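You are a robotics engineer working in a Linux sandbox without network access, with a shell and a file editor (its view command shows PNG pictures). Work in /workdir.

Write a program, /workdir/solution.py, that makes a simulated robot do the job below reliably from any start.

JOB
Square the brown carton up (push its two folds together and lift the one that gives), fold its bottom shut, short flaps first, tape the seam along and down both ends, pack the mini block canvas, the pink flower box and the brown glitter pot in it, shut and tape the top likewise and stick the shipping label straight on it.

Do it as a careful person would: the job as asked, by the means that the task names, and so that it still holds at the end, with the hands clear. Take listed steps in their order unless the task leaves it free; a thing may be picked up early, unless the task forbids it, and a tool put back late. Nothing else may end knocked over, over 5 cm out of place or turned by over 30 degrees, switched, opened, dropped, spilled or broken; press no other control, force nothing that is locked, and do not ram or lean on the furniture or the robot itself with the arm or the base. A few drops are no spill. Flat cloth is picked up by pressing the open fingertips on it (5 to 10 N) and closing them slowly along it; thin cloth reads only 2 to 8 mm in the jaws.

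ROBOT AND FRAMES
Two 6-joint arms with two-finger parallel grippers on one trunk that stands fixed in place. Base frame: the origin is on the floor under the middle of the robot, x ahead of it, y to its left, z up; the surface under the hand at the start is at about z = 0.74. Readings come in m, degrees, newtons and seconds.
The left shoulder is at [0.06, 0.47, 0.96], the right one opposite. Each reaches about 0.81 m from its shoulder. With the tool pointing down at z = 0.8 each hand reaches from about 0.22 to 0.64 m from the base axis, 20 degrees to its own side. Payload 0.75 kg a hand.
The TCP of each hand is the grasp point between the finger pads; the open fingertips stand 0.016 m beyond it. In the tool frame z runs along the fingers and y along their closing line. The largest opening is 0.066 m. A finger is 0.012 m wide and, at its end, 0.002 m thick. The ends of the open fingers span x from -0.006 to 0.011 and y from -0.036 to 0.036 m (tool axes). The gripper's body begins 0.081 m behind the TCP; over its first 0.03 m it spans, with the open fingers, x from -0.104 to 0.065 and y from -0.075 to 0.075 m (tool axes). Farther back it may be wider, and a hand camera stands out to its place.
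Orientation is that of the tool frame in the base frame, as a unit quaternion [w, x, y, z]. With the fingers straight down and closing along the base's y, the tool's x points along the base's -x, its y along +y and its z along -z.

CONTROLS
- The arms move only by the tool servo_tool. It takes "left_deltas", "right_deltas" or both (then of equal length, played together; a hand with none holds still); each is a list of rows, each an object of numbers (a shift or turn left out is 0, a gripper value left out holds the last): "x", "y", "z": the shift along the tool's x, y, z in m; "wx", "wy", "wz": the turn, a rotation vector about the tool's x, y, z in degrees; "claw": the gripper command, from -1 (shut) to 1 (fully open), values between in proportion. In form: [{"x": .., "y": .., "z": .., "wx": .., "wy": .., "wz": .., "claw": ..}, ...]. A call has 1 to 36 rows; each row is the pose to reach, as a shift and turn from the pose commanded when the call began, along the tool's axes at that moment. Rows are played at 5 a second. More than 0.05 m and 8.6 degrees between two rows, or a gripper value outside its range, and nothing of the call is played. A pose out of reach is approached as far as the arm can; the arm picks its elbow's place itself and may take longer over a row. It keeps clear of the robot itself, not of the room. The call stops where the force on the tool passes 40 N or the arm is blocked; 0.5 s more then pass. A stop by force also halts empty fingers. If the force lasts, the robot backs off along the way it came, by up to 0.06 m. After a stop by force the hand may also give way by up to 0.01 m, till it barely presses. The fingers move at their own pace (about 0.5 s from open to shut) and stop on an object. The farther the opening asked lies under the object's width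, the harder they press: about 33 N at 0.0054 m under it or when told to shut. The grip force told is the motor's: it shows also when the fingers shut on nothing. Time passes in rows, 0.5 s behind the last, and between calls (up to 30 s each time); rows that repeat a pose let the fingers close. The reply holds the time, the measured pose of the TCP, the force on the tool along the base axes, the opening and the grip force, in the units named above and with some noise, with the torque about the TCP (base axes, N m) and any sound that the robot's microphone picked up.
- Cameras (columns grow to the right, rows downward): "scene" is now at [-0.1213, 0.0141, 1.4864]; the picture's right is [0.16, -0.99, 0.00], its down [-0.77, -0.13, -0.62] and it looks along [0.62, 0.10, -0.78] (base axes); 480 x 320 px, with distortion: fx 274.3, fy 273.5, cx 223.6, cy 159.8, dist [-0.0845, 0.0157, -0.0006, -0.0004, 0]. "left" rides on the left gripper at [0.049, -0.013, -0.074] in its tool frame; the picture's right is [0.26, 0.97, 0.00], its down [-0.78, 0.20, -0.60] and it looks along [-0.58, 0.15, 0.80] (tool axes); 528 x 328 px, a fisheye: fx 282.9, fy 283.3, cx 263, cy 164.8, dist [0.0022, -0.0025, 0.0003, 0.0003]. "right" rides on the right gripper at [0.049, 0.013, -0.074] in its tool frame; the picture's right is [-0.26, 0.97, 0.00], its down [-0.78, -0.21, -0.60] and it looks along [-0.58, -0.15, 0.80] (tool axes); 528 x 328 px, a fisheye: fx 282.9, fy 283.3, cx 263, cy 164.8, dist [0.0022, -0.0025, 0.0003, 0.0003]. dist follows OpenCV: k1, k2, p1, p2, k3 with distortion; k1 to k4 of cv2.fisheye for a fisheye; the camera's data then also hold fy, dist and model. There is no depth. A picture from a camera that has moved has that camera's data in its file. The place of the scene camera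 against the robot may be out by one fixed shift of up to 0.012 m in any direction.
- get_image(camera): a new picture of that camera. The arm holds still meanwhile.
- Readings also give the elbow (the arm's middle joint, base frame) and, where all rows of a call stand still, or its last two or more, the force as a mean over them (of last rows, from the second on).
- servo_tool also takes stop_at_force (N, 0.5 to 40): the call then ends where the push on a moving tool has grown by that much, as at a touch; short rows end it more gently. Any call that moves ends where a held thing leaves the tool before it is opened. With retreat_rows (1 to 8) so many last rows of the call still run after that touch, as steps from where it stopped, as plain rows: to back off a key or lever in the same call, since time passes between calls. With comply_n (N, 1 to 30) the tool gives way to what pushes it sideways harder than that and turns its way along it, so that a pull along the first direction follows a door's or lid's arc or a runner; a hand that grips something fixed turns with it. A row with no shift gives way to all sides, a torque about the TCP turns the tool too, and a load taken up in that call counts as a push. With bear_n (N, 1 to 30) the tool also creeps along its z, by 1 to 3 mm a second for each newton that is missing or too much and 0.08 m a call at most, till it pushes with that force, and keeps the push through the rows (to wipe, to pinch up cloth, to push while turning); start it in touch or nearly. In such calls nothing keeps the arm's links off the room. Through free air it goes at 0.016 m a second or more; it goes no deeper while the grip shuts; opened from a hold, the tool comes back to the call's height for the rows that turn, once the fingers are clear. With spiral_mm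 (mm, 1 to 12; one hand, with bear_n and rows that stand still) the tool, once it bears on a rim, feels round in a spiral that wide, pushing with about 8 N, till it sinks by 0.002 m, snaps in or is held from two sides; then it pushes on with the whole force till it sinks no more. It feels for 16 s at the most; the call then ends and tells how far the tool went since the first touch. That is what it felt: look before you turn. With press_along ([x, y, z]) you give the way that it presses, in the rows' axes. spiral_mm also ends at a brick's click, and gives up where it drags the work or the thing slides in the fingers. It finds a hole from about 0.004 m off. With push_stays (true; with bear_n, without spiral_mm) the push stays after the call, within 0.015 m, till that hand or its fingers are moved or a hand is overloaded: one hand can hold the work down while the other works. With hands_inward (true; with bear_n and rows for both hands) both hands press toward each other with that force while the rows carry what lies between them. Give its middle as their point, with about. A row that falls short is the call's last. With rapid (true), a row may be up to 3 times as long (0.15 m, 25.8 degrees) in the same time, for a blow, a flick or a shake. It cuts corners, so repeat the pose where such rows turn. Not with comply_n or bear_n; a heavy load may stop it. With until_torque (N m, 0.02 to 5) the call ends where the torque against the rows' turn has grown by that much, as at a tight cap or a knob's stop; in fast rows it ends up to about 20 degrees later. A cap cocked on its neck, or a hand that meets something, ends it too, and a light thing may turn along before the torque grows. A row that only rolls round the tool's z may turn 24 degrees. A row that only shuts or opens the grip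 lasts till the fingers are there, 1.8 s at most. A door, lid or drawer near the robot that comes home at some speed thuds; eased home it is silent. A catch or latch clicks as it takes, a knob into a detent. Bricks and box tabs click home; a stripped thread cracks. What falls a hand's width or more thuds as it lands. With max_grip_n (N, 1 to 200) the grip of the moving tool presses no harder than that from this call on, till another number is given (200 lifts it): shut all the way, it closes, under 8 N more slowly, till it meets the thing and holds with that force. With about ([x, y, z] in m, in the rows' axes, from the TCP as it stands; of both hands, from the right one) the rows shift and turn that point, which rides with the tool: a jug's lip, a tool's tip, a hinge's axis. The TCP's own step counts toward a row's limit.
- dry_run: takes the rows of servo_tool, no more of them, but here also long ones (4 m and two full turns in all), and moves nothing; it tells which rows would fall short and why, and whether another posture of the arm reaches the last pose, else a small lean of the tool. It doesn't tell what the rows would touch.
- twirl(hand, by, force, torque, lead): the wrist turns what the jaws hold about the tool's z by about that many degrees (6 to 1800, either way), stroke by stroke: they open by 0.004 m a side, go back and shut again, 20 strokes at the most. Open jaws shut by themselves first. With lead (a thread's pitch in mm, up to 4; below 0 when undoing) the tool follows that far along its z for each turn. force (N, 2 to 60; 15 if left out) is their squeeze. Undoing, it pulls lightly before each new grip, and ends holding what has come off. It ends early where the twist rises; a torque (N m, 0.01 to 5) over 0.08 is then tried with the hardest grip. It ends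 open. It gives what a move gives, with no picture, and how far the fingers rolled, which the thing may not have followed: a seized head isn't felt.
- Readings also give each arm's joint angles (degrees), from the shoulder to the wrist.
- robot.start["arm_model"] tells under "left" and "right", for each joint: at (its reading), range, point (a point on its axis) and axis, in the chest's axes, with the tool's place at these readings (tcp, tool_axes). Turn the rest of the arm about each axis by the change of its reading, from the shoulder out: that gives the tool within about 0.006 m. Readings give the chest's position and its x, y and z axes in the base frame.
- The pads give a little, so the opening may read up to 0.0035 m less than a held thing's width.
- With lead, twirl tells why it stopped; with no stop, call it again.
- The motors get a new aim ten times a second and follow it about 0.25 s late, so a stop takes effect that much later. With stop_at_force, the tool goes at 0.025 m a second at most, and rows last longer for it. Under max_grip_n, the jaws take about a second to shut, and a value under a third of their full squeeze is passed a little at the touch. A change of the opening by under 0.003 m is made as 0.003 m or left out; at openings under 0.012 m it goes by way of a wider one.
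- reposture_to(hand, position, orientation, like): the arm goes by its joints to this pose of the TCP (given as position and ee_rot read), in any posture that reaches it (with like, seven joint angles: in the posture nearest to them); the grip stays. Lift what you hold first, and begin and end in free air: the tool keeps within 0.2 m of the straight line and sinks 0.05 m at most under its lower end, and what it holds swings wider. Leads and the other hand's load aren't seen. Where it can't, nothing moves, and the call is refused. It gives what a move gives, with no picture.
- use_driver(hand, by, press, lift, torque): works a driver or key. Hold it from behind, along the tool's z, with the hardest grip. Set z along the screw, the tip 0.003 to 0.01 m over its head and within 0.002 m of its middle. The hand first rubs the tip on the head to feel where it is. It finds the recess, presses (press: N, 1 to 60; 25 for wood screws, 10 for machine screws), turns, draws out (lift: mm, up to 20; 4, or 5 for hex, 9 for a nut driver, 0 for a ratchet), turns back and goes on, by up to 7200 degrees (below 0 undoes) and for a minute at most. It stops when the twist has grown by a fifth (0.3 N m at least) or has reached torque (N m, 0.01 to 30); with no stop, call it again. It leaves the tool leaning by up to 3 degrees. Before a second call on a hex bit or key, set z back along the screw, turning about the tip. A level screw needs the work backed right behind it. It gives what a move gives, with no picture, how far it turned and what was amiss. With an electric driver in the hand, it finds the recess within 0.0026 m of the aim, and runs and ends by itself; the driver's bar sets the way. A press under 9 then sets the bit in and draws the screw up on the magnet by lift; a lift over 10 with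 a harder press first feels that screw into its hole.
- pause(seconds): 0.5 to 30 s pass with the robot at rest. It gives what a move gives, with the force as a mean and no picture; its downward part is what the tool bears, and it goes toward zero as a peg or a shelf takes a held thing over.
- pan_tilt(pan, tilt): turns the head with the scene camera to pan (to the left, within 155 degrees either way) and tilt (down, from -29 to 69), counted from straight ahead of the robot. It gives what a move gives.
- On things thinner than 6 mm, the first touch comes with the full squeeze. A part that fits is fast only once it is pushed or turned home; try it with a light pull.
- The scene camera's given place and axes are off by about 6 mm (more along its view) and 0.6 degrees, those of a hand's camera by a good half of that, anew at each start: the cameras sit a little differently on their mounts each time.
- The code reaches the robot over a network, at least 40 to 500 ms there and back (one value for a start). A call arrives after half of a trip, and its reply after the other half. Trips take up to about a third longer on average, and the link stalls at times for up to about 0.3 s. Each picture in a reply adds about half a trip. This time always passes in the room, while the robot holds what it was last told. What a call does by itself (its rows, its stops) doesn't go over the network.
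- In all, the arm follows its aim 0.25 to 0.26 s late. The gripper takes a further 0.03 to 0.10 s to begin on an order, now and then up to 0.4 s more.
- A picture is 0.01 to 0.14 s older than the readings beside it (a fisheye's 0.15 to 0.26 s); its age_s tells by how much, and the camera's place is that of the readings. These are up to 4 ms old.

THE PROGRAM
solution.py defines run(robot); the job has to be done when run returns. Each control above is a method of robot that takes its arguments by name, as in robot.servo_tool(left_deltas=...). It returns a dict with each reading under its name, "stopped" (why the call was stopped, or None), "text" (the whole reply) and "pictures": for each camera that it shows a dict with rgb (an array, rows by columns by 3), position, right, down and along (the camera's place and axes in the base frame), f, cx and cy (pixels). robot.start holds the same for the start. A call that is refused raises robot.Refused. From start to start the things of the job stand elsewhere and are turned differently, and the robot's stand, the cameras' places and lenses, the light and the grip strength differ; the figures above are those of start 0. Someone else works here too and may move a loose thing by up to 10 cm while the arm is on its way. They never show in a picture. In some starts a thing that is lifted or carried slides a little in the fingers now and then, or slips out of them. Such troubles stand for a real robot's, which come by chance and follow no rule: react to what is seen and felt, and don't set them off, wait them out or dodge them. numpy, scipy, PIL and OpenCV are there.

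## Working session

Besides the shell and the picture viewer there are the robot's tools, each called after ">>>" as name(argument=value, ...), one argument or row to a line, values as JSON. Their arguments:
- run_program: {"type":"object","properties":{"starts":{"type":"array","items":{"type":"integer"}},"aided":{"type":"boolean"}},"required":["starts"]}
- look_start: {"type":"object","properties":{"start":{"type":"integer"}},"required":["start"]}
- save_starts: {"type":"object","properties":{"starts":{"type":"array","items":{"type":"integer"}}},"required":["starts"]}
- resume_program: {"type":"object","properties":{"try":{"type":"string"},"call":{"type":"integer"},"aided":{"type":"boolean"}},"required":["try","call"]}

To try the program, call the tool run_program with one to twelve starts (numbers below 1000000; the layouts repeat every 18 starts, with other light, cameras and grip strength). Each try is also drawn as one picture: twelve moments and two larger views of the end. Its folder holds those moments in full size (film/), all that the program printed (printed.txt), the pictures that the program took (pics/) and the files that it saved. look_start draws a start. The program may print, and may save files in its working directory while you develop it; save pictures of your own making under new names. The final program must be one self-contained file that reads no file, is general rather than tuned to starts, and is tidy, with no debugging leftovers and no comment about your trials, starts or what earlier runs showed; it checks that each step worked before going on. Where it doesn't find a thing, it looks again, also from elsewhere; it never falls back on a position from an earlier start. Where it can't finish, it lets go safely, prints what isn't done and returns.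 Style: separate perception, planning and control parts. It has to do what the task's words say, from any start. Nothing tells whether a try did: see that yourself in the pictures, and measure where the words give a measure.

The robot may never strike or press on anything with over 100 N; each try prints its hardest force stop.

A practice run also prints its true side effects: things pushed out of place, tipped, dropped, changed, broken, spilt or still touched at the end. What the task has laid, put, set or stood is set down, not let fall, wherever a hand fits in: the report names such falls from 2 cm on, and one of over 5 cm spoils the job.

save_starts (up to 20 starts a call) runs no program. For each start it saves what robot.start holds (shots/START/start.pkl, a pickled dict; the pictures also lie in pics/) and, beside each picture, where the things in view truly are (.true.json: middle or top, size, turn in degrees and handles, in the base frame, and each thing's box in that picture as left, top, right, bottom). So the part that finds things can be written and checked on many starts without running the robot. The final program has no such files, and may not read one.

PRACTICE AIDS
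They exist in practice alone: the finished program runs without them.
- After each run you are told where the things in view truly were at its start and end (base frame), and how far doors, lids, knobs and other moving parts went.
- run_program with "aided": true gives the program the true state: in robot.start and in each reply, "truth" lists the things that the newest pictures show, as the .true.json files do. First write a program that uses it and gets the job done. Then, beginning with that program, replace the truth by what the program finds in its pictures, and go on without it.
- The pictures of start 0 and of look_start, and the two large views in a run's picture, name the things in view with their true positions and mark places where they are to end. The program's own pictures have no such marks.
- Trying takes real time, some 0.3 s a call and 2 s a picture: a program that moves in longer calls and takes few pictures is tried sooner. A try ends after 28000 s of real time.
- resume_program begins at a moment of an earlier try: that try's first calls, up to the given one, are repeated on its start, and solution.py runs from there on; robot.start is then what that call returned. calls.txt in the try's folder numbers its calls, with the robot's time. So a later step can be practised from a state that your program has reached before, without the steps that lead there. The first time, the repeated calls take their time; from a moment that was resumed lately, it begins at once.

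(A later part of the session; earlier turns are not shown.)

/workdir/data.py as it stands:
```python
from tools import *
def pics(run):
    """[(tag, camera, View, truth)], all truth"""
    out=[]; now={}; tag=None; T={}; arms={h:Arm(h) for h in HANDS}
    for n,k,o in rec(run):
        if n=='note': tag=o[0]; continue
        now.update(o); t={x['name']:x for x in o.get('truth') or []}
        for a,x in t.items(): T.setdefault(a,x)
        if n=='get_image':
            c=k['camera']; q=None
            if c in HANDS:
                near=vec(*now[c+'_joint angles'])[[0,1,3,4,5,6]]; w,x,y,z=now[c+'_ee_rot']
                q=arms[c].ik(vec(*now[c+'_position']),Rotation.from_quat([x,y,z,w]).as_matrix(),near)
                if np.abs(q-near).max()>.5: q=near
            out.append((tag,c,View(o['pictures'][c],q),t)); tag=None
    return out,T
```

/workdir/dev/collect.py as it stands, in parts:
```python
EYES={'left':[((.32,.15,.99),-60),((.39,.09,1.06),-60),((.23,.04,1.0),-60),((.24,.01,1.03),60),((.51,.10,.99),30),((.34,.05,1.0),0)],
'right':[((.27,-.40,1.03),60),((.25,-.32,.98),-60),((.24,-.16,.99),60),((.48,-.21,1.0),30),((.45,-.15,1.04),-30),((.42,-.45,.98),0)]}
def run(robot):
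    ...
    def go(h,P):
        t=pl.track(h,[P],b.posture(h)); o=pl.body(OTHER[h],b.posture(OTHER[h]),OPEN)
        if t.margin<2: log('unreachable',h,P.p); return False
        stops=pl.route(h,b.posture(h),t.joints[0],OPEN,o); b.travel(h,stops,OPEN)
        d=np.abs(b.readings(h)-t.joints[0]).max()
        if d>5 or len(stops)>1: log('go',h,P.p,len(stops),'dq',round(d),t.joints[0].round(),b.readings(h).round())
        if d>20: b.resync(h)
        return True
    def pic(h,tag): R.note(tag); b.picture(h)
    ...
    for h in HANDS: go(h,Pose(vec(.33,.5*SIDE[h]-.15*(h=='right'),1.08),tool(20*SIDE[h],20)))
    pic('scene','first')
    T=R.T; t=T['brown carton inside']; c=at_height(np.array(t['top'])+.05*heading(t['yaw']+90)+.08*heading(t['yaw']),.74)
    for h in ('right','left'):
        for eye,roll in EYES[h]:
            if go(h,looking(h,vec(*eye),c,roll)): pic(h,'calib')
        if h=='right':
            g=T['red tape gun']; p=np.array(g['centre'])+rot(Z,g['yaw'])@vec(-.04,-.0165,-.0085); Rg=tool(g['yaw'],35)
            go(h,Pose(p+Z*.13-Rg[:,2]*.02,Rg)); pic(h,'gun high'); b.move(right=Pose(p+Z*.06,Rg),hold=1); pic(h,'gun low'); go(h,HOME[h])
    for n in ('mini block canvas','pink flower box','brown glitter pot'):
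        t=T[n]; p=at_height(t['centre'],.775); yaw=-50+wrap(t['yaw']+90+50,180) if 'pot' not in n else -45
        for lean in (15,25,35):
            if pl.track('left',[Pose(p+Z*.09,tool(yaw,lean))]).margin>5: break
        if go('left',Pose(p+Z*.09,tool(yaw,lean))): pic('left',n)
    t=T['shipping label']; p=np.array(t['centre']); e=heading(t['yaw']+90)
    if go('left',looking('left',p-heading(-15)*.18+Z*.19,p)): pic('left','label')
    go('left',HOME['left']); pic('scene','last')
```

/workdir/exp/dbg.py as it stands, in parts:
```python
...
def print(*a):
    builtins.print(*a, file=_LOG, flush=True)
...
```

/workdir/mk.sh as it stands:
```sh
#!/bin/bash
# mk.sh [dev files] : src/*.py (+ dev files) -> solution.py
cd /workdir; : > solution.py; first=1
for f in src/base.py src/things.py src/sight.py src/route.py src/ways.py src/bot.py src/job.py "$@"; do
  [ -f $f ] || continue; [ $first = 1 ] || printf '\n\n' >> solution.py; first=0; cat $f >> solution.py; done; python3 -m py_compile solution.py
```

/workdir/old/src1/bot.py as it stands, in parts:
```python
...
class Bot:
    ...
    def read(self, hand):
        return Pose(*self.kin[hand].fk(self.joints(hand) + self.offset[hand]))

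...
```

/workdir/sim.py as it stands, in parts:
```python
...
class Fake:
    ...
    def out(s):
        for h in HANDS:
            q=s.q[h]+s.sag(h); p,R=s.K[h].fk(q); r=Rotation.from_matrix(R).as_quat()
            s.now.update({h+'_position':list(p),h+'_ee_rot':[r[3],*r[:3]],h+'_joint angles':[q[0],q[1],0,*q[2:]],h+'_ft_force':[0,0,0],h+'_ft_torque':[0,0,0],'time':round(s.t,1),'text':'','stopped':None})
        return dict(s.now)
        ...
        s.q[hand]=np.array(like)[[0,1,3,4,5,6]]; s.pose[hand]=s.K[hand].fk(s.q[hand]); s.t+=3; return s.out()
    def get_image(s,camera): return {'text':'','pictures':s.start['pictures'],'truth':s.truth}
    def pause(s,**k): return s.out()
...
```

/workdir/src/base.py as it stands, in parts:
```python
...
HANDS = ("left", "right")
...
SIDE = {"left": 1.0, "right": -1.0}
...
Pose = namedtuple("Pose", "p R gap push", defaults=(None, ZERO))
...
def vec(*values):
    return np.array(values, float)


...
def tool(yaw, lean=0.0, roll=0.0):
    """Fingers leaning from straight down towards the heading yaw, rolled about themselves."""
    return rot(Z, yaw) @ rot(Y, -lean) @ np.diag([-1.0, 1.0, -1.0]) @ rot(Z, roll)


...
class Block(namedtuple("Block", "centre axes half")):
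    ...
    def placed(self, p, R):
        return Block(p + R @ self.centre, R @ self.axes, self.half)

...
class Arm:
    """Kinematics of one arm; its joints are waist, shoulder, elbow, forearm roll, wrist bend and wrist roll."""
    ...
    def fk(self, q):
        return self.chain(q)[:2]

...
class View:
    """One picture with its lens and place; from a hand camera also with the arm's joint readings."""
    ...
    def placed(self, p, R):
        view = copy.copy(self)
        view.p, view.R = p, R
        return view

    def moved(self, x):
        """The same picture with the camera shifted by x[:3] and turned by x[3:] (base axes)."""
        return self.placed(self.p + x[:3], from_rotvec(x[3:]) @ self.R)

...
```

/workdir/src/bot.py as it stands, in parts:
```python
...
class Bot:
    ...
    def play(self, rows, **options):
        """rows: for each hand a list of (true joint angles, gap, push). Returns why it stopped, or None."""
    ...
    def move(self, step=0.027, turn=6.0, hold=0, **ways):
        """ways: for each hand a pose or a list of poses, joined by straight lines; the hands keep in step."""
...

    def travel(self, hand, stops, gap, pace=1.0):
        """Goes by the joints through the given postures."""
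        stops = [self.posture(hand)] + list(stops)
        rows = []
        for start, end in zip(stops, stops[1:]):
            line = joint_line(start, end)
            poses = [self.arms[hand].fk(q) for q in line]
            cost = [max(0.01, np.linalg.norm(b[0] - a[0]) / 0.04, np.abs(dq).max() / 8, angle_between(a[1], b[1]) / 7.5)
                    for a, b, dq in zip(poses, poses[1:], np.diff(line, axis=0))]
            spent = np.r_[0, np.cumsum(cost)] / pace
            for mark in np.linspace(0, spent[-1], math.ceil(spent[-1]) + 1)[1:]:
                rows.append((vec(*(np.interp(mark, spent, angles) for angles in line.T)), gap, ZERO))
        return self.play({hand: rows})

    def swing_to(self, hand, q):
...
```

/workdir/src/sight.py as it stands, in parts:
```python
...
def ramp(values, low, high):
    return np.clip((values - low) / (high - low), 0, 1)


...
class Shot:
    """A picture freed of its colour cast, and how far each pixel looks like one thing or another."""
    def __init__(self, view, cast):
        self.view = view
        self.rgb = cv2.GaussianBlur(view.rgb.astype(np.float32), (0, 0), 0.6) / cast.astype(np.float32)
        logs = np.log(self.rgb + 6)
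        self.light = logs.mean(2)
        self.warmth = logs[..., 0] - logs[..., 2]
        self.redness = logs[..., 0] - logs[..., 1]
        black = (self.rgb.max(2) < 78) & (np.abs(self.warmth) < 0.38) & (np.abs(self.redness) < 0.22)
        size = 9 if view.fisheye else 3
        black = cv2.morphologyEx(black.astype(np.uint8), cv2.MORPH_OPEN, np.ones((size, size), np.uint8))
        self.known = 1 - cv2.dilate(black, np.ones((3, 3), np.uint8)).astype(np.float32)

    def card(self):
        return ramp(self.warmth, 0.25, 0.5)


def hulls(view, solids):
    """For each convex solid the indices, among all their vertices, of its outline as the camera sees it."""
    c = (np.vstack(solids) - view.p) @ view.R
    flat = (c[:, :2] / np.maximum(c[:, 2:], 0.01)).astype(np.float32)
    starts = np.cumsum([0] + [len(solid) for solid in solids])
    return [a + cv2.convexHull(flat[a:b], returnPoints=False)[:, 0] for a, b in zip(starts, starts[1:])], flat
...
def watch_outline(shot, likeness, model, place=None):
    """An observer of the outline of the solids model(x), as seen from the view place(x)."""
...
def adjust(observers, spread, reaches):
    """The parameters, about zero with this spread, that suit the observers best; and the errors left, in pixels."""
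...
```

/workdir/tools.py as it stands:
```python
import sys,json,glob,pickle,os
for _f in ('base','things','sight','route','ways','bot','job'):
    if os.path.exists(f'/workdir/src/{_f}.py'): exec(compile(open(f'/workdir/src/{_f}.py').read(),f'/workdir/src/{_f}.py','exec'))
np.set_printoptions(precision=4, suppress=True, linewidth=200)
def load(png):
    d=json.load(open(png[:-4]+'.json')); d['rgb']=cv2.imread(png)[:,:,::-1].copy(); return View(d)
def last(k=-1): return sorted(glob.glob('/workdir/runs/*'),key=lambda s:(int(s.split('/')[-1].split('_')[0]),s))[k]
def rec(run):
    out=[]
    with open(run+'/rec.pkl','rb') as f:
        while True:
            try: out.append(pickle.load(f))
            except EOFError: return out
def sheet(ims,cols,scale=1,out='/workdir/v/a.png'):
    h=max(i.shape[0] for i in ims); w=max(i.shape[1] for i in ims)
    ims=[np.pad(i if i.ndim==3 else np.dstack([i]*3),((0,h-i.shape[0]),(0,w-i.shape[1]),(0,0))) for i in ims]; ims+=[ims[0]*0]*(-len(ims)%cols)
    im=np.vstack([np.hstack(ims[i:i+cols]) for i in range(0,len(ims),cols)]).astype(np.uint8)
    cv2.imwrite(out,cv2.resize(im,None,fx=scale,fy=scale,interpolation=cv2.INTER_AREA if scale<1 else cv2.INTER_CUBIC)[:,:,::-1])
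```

View /workdir/v/a.png

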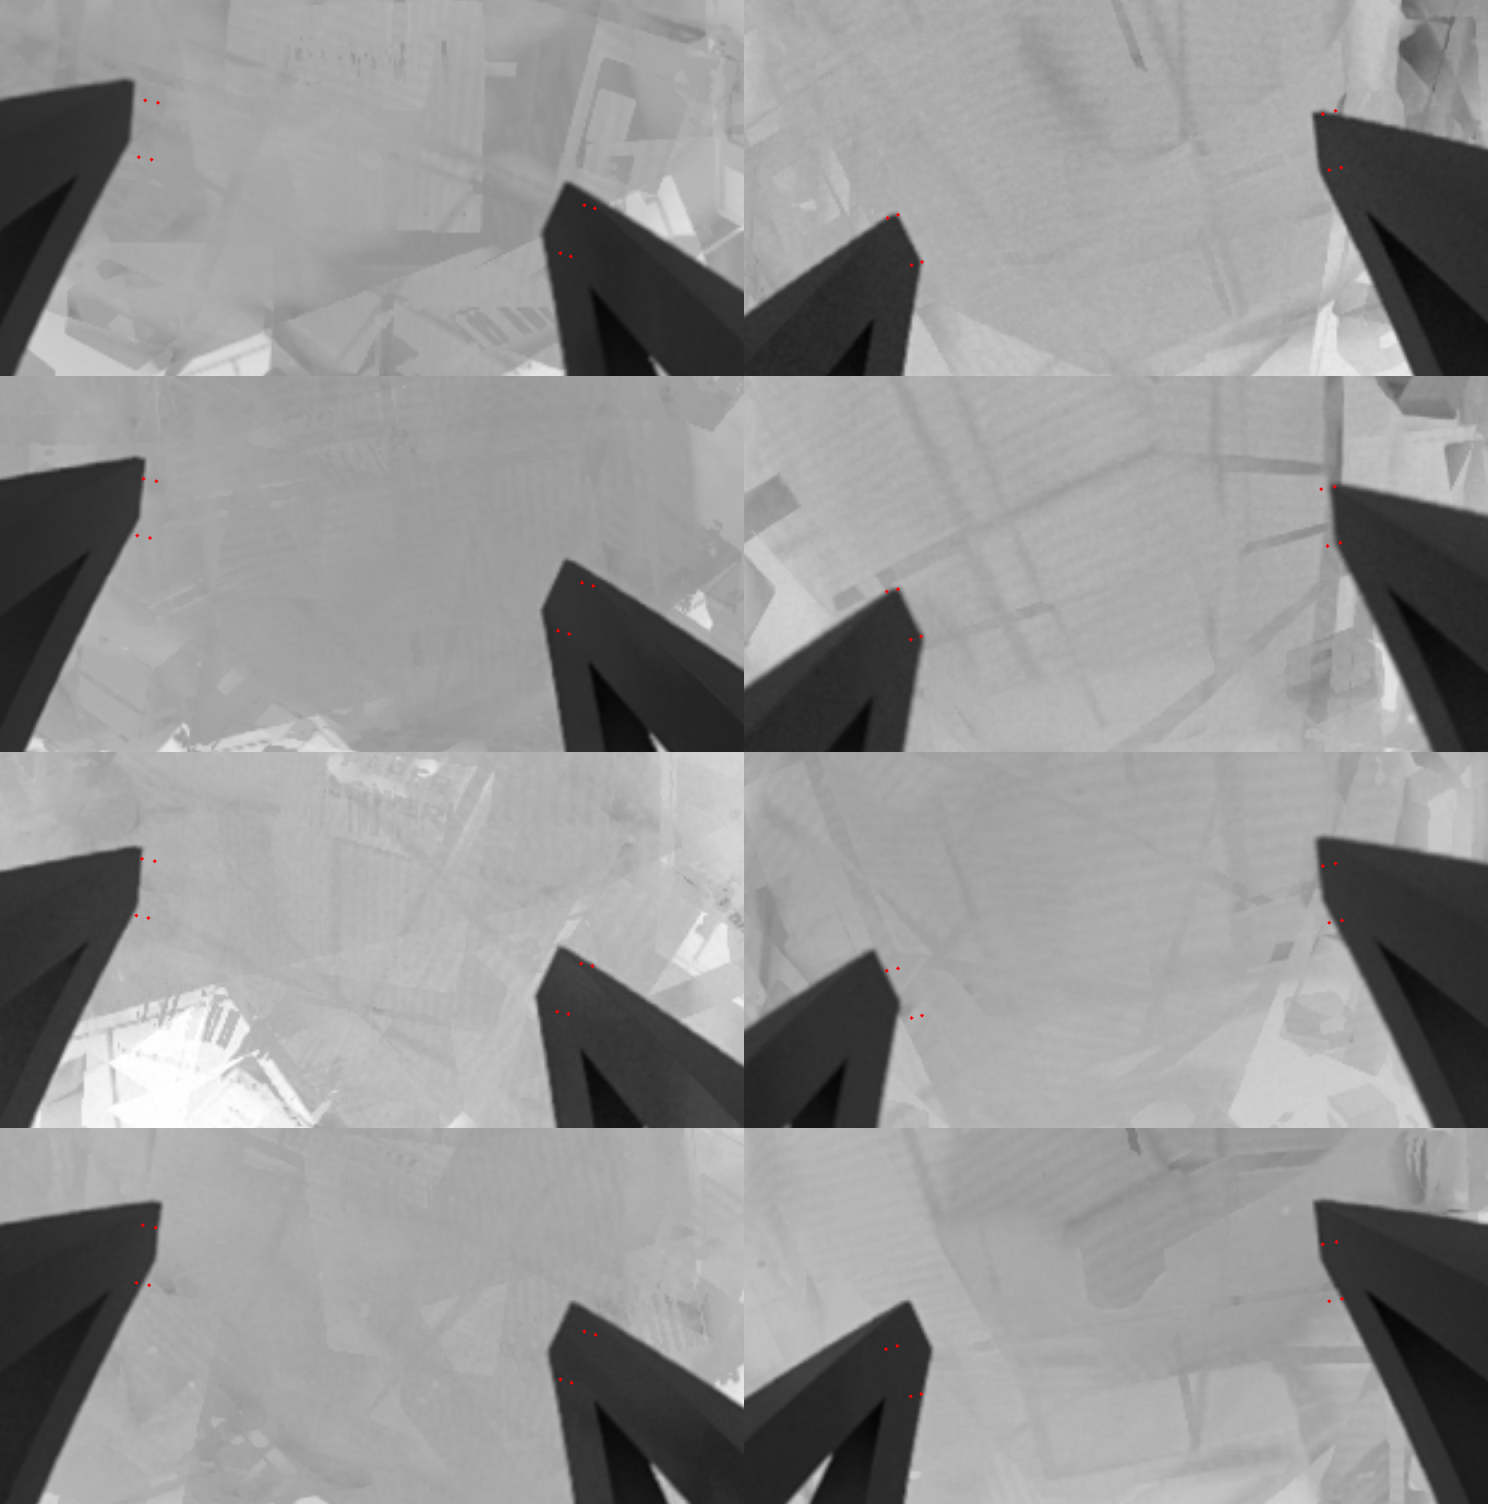

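```bash
cd /workdir; python3 - <<'E'
s=open('src/sight.py').read()
s=s.replace('''        self.known = 1 - cv2.dilate(black, np.ones((3, 3), np.uint8)).astype(np.float32)

    def card(self):
        return ramp(self.warmth, 0.25, 0.5)
''','''        self.known = 1 - cv2.dilate(black, np.ones((3, 3), np.uint8)).astype(np.float32)

    def card(self):
        return ramp(self.warmth, 0.25, 0.5)

    def unmasked(self):
        """The same shot with its black parts, mostly the robot's own, taken as seen."""
        shot = copy.copy(self)
        shot.known = np.ones_like(self.known)
        return shot
''')
open('src/sight.py','w').write(s)
E
cat > t_fing.py <<'E'
from data import *
def fingers(y):
    x1,x0,a,b,w=y
    f=np.array([(x1,.033,.016),(x0,.033,.016),(x1,.035,.016),(x0,.035,.016),(x1+a,.0356,-.012),(x0-b,.0356,-.012),(x1+a,.0475+w,-.012),(x0-b,.0475,-.012)])
    return [f,f*(1,-1,1)]
obs=[]; y0=vec(.008,-.002,.007,.010,0); k=5; S=[]
for s in range(9):
    P,T=pics(f'runs/071_start{s}')
    for h in HANDS:
        V=[v for t,c,v,_ in P if c==h and t=='calib']; v=copy.copy(V[0]); v.rgb=np.sort([u.rgb for u in V],axis=0)[-2]
        sg=SIDE[h]; R=np.array([[.257*sg,-.775,-.577],[.9664,.208*sg,.151*sg],[.003*sg,-.597,.8025]]); u,_,vt=np.linalg.svd(R); v=v.placed(vec(.049,-.013*sg,-.074),u@vt)
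        sh=Shot(v,np.ones(3)).unmasked(); S.append(sh)
        obs.append(watch_outline(sh,ramp(-sh.light,-4.6,-4.2),lambda x:fingers(y0+x[:5]),lambda x,v=v,k=k:v.moved(x[k:k+6]))); k+=6
x,e=adjust(obs,[.003]*5+([.002]*3+[.004]*3)*18,(20,14,8,4,3,3))
print(y0+x[:5],np.median(e),len(e)); M=x[5:].reshape(-1,6)*vec(1e3,1e3,1e3,57,57,57); print(M.round(1)[:8],M.mean(0),M.std(0))
for s in (0,3):
  P,T=pics(f'runs/071_start{s}')
  for t,c,v,_ in P[1:5]:
    p,R=Arm(c).fk(v.joints); print((R.T@(v.p-p)*1000).round(1),end='')
E
python3 t_fing.py
```

```text
[ 0.0087 -0.0012  0.0061  0.0098 -0.0019] 0.15115464351252872 734
[[-0.9  4.1  0.2 -0.2 -0.   0.1]
 [ 3.4  1.  -0.2 -0.1  0.1  0.1]
 [ 0.1  3.2 -1.9 -0.1 -0.   0. ]
 [ 1.8 -0.8  2.8  0.   0.1 -0. ]
 [ 2.2  3.3 -1.8 -0.1  0.  -0. ]
 [-1.2  0.3  1.  -0.  -0.  -0. ]
 [-0.4  1.6 -4.5 -0.1 -0.1  0. ]
 [-1.2 -0.6 -3.1 -0.  -0.1  0.1]] [-0.0359  0.1729 -0.428  -0.0198 -0.0051  0.0135] [2.0188 1.9626 2.2572 0.0657 0.0457 0.0677]
[ 49.6  12.8 -72.2][ 49.7  12.8 -72.6][ 49.2  12.5 -72.5][ 50.   12.7 -72.5][ 49.7  12.9 -71.7][ 49.6  12.9 -72.3][ 49.4  12.7 -72.7][ 49.8  12.9 -73.3]
```

```bash
cd /workdir; python3 - <<'E'
s=open('src/bot.py').read()
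s=s.replace("def travel(self, hand, stops, gap, pace=1.0):","def travel(self, hand, stops, gap, pace=1.0, hold=2):").replace("        return self.play({hand: rows})\n","        return self.play({hand: rows + rows[-1:] * hold})\n")
open('src/bot.py','w').write(s)
s=open('dev/collect.py').read()
s=s.replace("((.34,.05,1.0),0)]","((.34,.05,1.0),0),((.28,.0,.95),-90),((.42,.10,.95),-30),((.30,.10,1.12),90),((.20,-.02,1.06),0)]").replace("((.42,-.45,.98),0)]","((.42,-.45,.98),0),((.46,-.45,.93),-60),((.33,-.25,1.1),0),((.30,-.45,.95),90),((.36,-.12,1.02),-60)]")
s=s.replace("go(h,Pose(p+Z*.13-Rg[:,2]*.02,Rg)); pic(h,'gun high'); b.move(right=Pose(p+Z*.06,Rg),hold=1)","go(h,Pose(p-Rg[:,2]*.13,Rg)); pic(h,'gun high'); b.move(right=Pose(p-Rg[:,2]*.07,Rg),hold=2)")
s=s.replace("Pose(p+Z*.09,tool(yaw,lean))","Pose(p-tool(yaw,lean)[:,2]*.085,tool(yaw,lean))")
open('dev/collect.py','w').write(s)
from tools import *
for s in (0,3,9):
    st=pickle.load(open(f'shots/{s}/start.pkl','rb'))
    for h in HANDS:
        w,x,y,z=st[h+'_ee_rot']; R=Rotation.from_quat([x,y,z,w]).as_matrix(); print((R.T@(View(st['pictures'][h]).p-st[h+'_position'])*1000).round(1),end='')
E
./mk.sh dev/dbg.py dev/collect.py; python3 sim.py 9 12 16 | cut -c1-150
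```

```text
[ 48.9 -12.7 -72.5][ 49.7  13.  -72.3][ 49.  -12.4 -72.6][ 49.6  12.6 -72.6][ 49.2 -12.7 -72.4][ 49.6  13.1 -72.7]9 ok 131 s
go right [ 0.442 -0.374  0.886] 2 dq 1 [  -3.   11.  122. -126.  -47.   -8.] [  -3.   11.  123. -126.  -47.   -8.]
go right [ 0.365 -0.225  1.021] 2 dq 1 [35. 10. 85.  8. 90. -4.] [35. 10. 85.  8. 90. -4.]
go left [0.432 0.024 0.904] 2 dq 1 [ 38.  45.  58.  40.  74. -38.] [ 38.  46.  58.  40.  74. -38.]
go left [0.4   0.231 0.857] 2 dq 1 [ 31.  15. 112.  14.  41. -48.] [ 31.  16. 113.  14.  41. -48.]
12 ok 111 s
go right [ 0.426 -0.615  0.867] 2 dq 1 [ -36.   10.  125.   53.   38. -101.] [ -36.   11.  125.   53.   38. -102.]
go left [0.45  0.022 0.917] 2 dq 1 [ 36.  39.  71.  51.  58. -42.] [ 36.  40.  71.  51.  59. -42.]
16 ok 134 s
```

>>> run_program(
  starts=[9,12,16],
  aided=true,
)

```text
start 9: the program ran to its end; ended at 139 s after 68 calls; force stops 0; side effects: none; picture: runs/072_start9/film.png
truly, at the start (base frame, m): brown carton middle [0.435, -0.09, 0.742], turned -90.0 degrees; mini block canvas middle [0.35, 0.1, 0.757], turned -87.0 degrees; brown carton inside top [0.385, -0.09, 0.823], turned -90.0 degrees; pink flower box middle [0.408, 0.21, 0.757], turned -159.0 degrees; brown glitter pot middle [0.517, 0.065, 0.76], turned 143.0 degrees; shipping label middle [0.545, 0.175, 0.815], turned -90.0 degrees; label feeder middle [0.571, 0.175, 0.777], turned -90.0 degrees; brown carton left bottom flap middle [0.343, -0.06, 0.748], turned to 0.0 degrees (shut 90.0, open 0.0); brown carton back bottom flap middle [0.339, -0.25, 0.751], turned to 0.0 degrees (shut 90.0, open 0.0); brown carton front bottom flap middle [0.339, -0.09, 0.742], turned to 0.0 degrees (shut 90.0, open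 0.0); brown carton left wall middle [0.435, -0.06, 0.748], turned to 2.0 degrees (shut 90.0, open 0.0); brown carton back wall middle [0.435, -0.25, 0.751], turned to 178.0 degrees (shut 90.0, open 0.0); brown carton left top flap middle [0.527, -0.06, 0.748], turned to 0.0 degrees (shut 90.0, open 0.0); brown carton front top flap middle [0.531, -0.09, 0.742], turned to 0.0 degrees (shut 90.0, open 0.0); brown carton back top flap middle [0.531, -0.25, 0.751], turned to 0.0 degrees (shut 90.0, open 0.0)
truly, at the end (base frame, m): brown carton middle [0.435, -0.09, 0.742], turned -90.0 degrees; mini block canvas middle [0.35, 0.1, 0.757], turned -87.0 degrees; brown carton inside top [0.385, -0.09, 0.823], turned -90.0 degrees; pink flower box middle [0.408, 0.21, 0.757], turned -159.0 degrees; brown glitter pot middle [0.517, 0.065, 0.76], turned 143.0 degrees; shipping label middle [0.545, 0.175, 0.815], turned -90.0 degrees; red tape gun middle [0.464, -0.511, 0.769], turned 10.0 degrees; brown carton right bottom flap middle [0.343, -0.28, 0.745], turned to -0.0 degrees (shut 90.0, open 0.0); brown carton back bottom flap middle [0.339, -0.25, 0.751], turned to 0.0 degrees (shut 90.0, open 0.0); brown carton right wall middle [0.435, -0.28, 0.745], turned to 2.0 degrees (shut 90.0, open 0.0); label feeder middle [0.571, 0.175, 0.777], turned -90.0 degrees; brown carton back wall middle [0.435, -0.25, 0.751], turned to 178.0 degrees (shut 90.0, open 0.0); brown carton right top flap middle [0.528, -0.28, 0.745], turned to -0.0 degrees (shut 90.0, open 0.0); brown carton back top flap middle [0.531, -0.25, 0.751], turned to 0.0 degrees (shut 90.0, open 0.0); brown carton left bottom flap middle [0.343, -0.06, 0.748], turned to 0.0 degrees (shut 90.0, open 0.0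)
truly, parts that move: brown carton left bottom flap turns from 90 (shut) to 0 (open) degrees: 0 at the start, 0 to 0 on the way, 0 at the end; brown carton back bottom flap turns from 90 (shut) to 0 (open) degrees: 0 at the start, 0 to 0 on the way, 0 at the end; brown carton front bottom flap turns from 90 (shut) to 0 (open) degrees: 0 at the start, 0 to 0 on the way, 0 at the end; brown carton left wall turns from 90 (shut) to 0 (open) degrees: 2 at the start, 2 to 2 on the way, 2 at the end; brown carton back wall turns from 90 (shut) to 0 (open) degrees: 178 at the start, 178 to 178 on the way, 178 at the end; brown carton left top flap turns from 90 (shut) to 0 (open) degrees: 0 at the start, 0 to 0 on the way, 0 at the end; brown carton front top flap turns from 90 (shut) to 0 (open) degrees: 0 at the start, 0 to 0 on the way, 0 at the end; brown carton back top flap turns from 90 (shut) to 0 (open) degrees: 0 at the start, 0 to 0 on the way, 0 at the end

start 12: the program ran to its end; ended at 114 s after 62 calls; force stops 0; side effects: none; picture: runs/072_start12/film.png
truly, at the start (base frame, m): mini block canvas middle [0.37, -0.049, 0.757], turned 175.0 degrees; brown carton inside top [0.493, -0.187, 0.823], turned -101.0 degrees; pink flower box middle [0.458, 0.131, 0.757], turned -13.0 degrees; brown glitter pot middle [0.517, -0.002, 0.76], turned -61.0 degrees; shipping label middle [0.627, 0.058, 0.815], turned -76.0 degrees; brown carton back bottom flap middle [0.416, -0.334, 0.751], turned to 0.0 degrees (shut 90.0, open 0.0); brown carton back wall middle [0.51, -0.353, 0.751], turned to 178.0 degrees (shut 90.0, open 0.0); brown carton front bottom flap middle [0.447, -0.178, 0.742], turned to 0.0 degrees (shut 90.0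, open 0.0); brown carton left bottom flap middle [0.457, -0.149, 0.748], turned to 0.0 degrees (shut 90.0, open 0.0); brown carton left wall middle [0.547, -0.167, 0.748], turned to 2.0 degrees (shut 90.0, open 0.0); brown carton back top flap middle [0.605, -0.372, 0.751], turned to 0.0 degrees (shut 90.0, open 0.0); label feeder middle [0.653, 0.064, 0.777], turned -76.0 degrees; red tape gun middle [0.524, -0.553, 0.769], turned 24.0 degrees; brown carton front top flap middle [0.636, -0.215, 0.742], turned to 0.0 degrees (shut 90.0, open 0.0); brown carton left top flap middle [0.638, -0.185, 0.748], turned to 0.0 degrees (shut 90.0, open 0.0)
truly, at the end (base frame, m): brown carton middle [0.541, -0.196, 0.742], turned -101.0 degrees; mini block canvas middle [0.37, -0.049, 0.757], turned 175.0 degrees; brown carton inside top [0.493, -0.187, 0.823], turned -101.0 degrees; pink flower box middle [0.458, 0.131, 0.757], turned -13.0 degrees; brown glitter pot middle [0.517, -0.002, 0.76], turned -61.0 degrees; shipping label middle [0.627, 0.058, 0.815], turned -76.0 degrees; brown carton right bottom flap middle [0.414, -0.365, 0.745], turned to -0.0 degrees (shut 90.0, open 0.0); brown carton back bottom flap middle [0.416, -0.334, 0.751], turned to 0.0 degrees (shut 90.0, open 0.0); red tape gun middle [0.524, -0.553, 0.769], turned 24.0 degrees; brown carton right wall middle [0.505, -0.383, 0.745], turned to 2.0 degrees (shut 90.0, open 0.0); brown carton back wall middle [0.51, -0.353, 0.751], turned to 178.0 degrees (shut 90.0, open 0.0); brown carton back top flap middle [0.605, -0.372, 0.751], turned to 0.0 degrees (shut 90.0, open 0.0); brown carton front bottom flap middle [0.447, -0.178, 0.742], turned to 0.0 degrees (shut 90.0, open 0.0)
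truly, parts that move: brown carton back bottom flap turns from 90 (shut) to 0 (open) degrees: 0 at the start, 0 to 0 on the way, 0 at the end; brown carton back wall turns from 90 (shut) to 0 (open) degrees: 178 at the start, 178 to 178 on the way, 178 at the end; brown carton front bottom flap turns from 90 (shut) to 0 (open) degrees: 0 at the start, 0 to 0 on the way, 0 at the end; brown carton left bottom flap turns from 90 (shut) to 0 (open) degrees: 0 at the start, 0 to 0 on the way, 0 at the end; brown carton left wall turns from 90 (shut) to 0 (open) degrees: 2 at the start, 2 to 2 on the way, 2 at the end; brown carton back top flap turns from 90 (shut) to 0 (open) degrees: 0 at the start, 0 to 0 on the way, 0 at the end; brown carton front top flap turns from 90 (shut) to 0 (open) degrees: 0 at the start, 0 to 0 on the way, 0 at the end; brown carton left top flap turns from 90 (shut) to 0 (open) degrees: 0 at the start, 0 to 0 on the way, 0 at the end

start 16: the program ran to its end; ended at 144 s after 69 calls; force stops 0; side effects: none; picture: runs/072_start16/film.png
truly, at the start (base frame, m): brown carton middle [0.363, -0.181, 0.742], turned -79.0 degrees; mini block canvas middle [0.36, 0.059, 0.757], turned 124.0 degrees; brown carton inside top [0.315, -0.19, 0.823], turned -79.0 degrees; pink flower box middle [0.332, 0.204, 0.757], turned 126.0 degrees; brown glitter pot middle [0.481, 0.001, 0.76], turned 33.0 degrees; shipping label middle [0.555, 0.129, 0.815], turned -73.0 degrees; brown carton left wall middle [0.358, -0.151, 0.748], turned to 2.0 degrees (shut 90.0, open 0.0); brown carton left bottom flap middle [0.267, -0.169, 0.748], turned to 0.0 degrees (shut 90.0, open 0.0); brown carton front bottom flap middle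 [0.269, -0.199, 0.742], turned to 0.0 degrees (shut 90.0, open 0.0); brown carton back wall middle [0.394, -0.338, 0.751], turned to 178.0 degrees (shut 90.0, open 0.0); brown carton left top flap middle [0.449, -0.133, 0.748], turned to 0.0 degrees (shut 90.0, open 0.0); brown carton front top flap middle [0.458, -0.162, 0.742], turned to 0.0 degrees (shut 90.0, open 0.0); brown carton back bottom flap middle [0.299, -0.356, 0.751], turned to 0.0 degrees (shut 90.0, open 0.0); brown carton back top flap middle [0.488, -0.319, 0.751], turned to 0.0 degrees (shut 90.0, open 0.0); label feeder middle [0.579, 0.136, 0.777], turned -73.0 degrees; red tape gun middle [0.418, -0.522, 0.769], turned 24.0 degrees
truly, at the end (base frame, m): brown carton middle [0.363, -0.181, 0.742], turned -79.0 degrees; mini block canvas middle [0.36, 0.059, 0.757], turned 124.0 degrees; brown carton inside top [0.315, -0.19, 0.823], turned -79.0 degrees; pink flower box middle [0.332, 0.204, 0.757], turned 126.0 degrees; brown glitter pot middle [0.481, 0.001, 0.76], turned 33.0 degrees; shipping label middle [0.555, 0.129, 0.815], turned -73.0 degrees; red tape gun middle [0.418, -0.522, 0.769], turned 24.0 degrees; brown carton right bottom flap middle [0.309, -0.385, 0.745], turned to -0.0 degrees (shut 90.0, open 0.0); brown carton back bottom flap middle [0.299, -0.356, 0.751], turned to 0.0 degrees (shut 90.0, open 0.0); brown carton back wall middle [0.394, -0.338, 0.751], turned to 178.0 degrees (shut 90.0, open 0.0); brown carton back top flap middle [0.488, -0.319, 0.751], turned to 0.0 degrees (shut 90.0, open 0.0); label feeder middle [0.579, 0.136, 0.777], turned -73.0 degrees; brown carton front bottom flap middle [0.269, -0.199, 0.742], turned to 0.0 degrees (shut 90.0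, open 0.0); brown carton left bottom flap middle [0.267, -0.169, 0.748], turned to 0.0 degrees (shut 90.0, open 0.0); brown carton left wall middle [0.358, -0.151, 0.748], turned to 2.0 degrees (shut 90.0, open 0.0)
truly, parts that move: brown carton left wall turns from 90 (shut) to 0 (open) degrees: 2 at the start, 2 to 2 on the way, 2 at the end; brown carton left bottom flap turns from 90 (shut) to 0 (open) degrees: 0 at the start, 0 to 0 on the way, 0 at the end; brown carton front bottom flap turns from 90 (shut) to 0 (open) degrees: 0 at the start, 0 to 0 on the way, 0 at the end; brown carton back wall turns from 90 (shut) to 0 (open) degrees: 178 at the start, 178 to 178 on the way, 178 at the end; brown carton left top flap turns from 90 (shut) to 0 (open) degrees: 0 at the start, 0 to 0 on the way, 0 at the end; brown carton front top flap turns from 90 (shut) to 0 (open) degrees: 0 at the start, 0 to 0 on the way, 0 at the end; brown carton back bottom flap turns from 90 (shut) to 0 (open) degrees: 0 at the start, 0 to 0 on the way, 0 at the end; brown carton back top flap turns from 90 (shut) to 0 (open) degrees: 0 at the start, 0 to 0 on the way, 0 at the end
```

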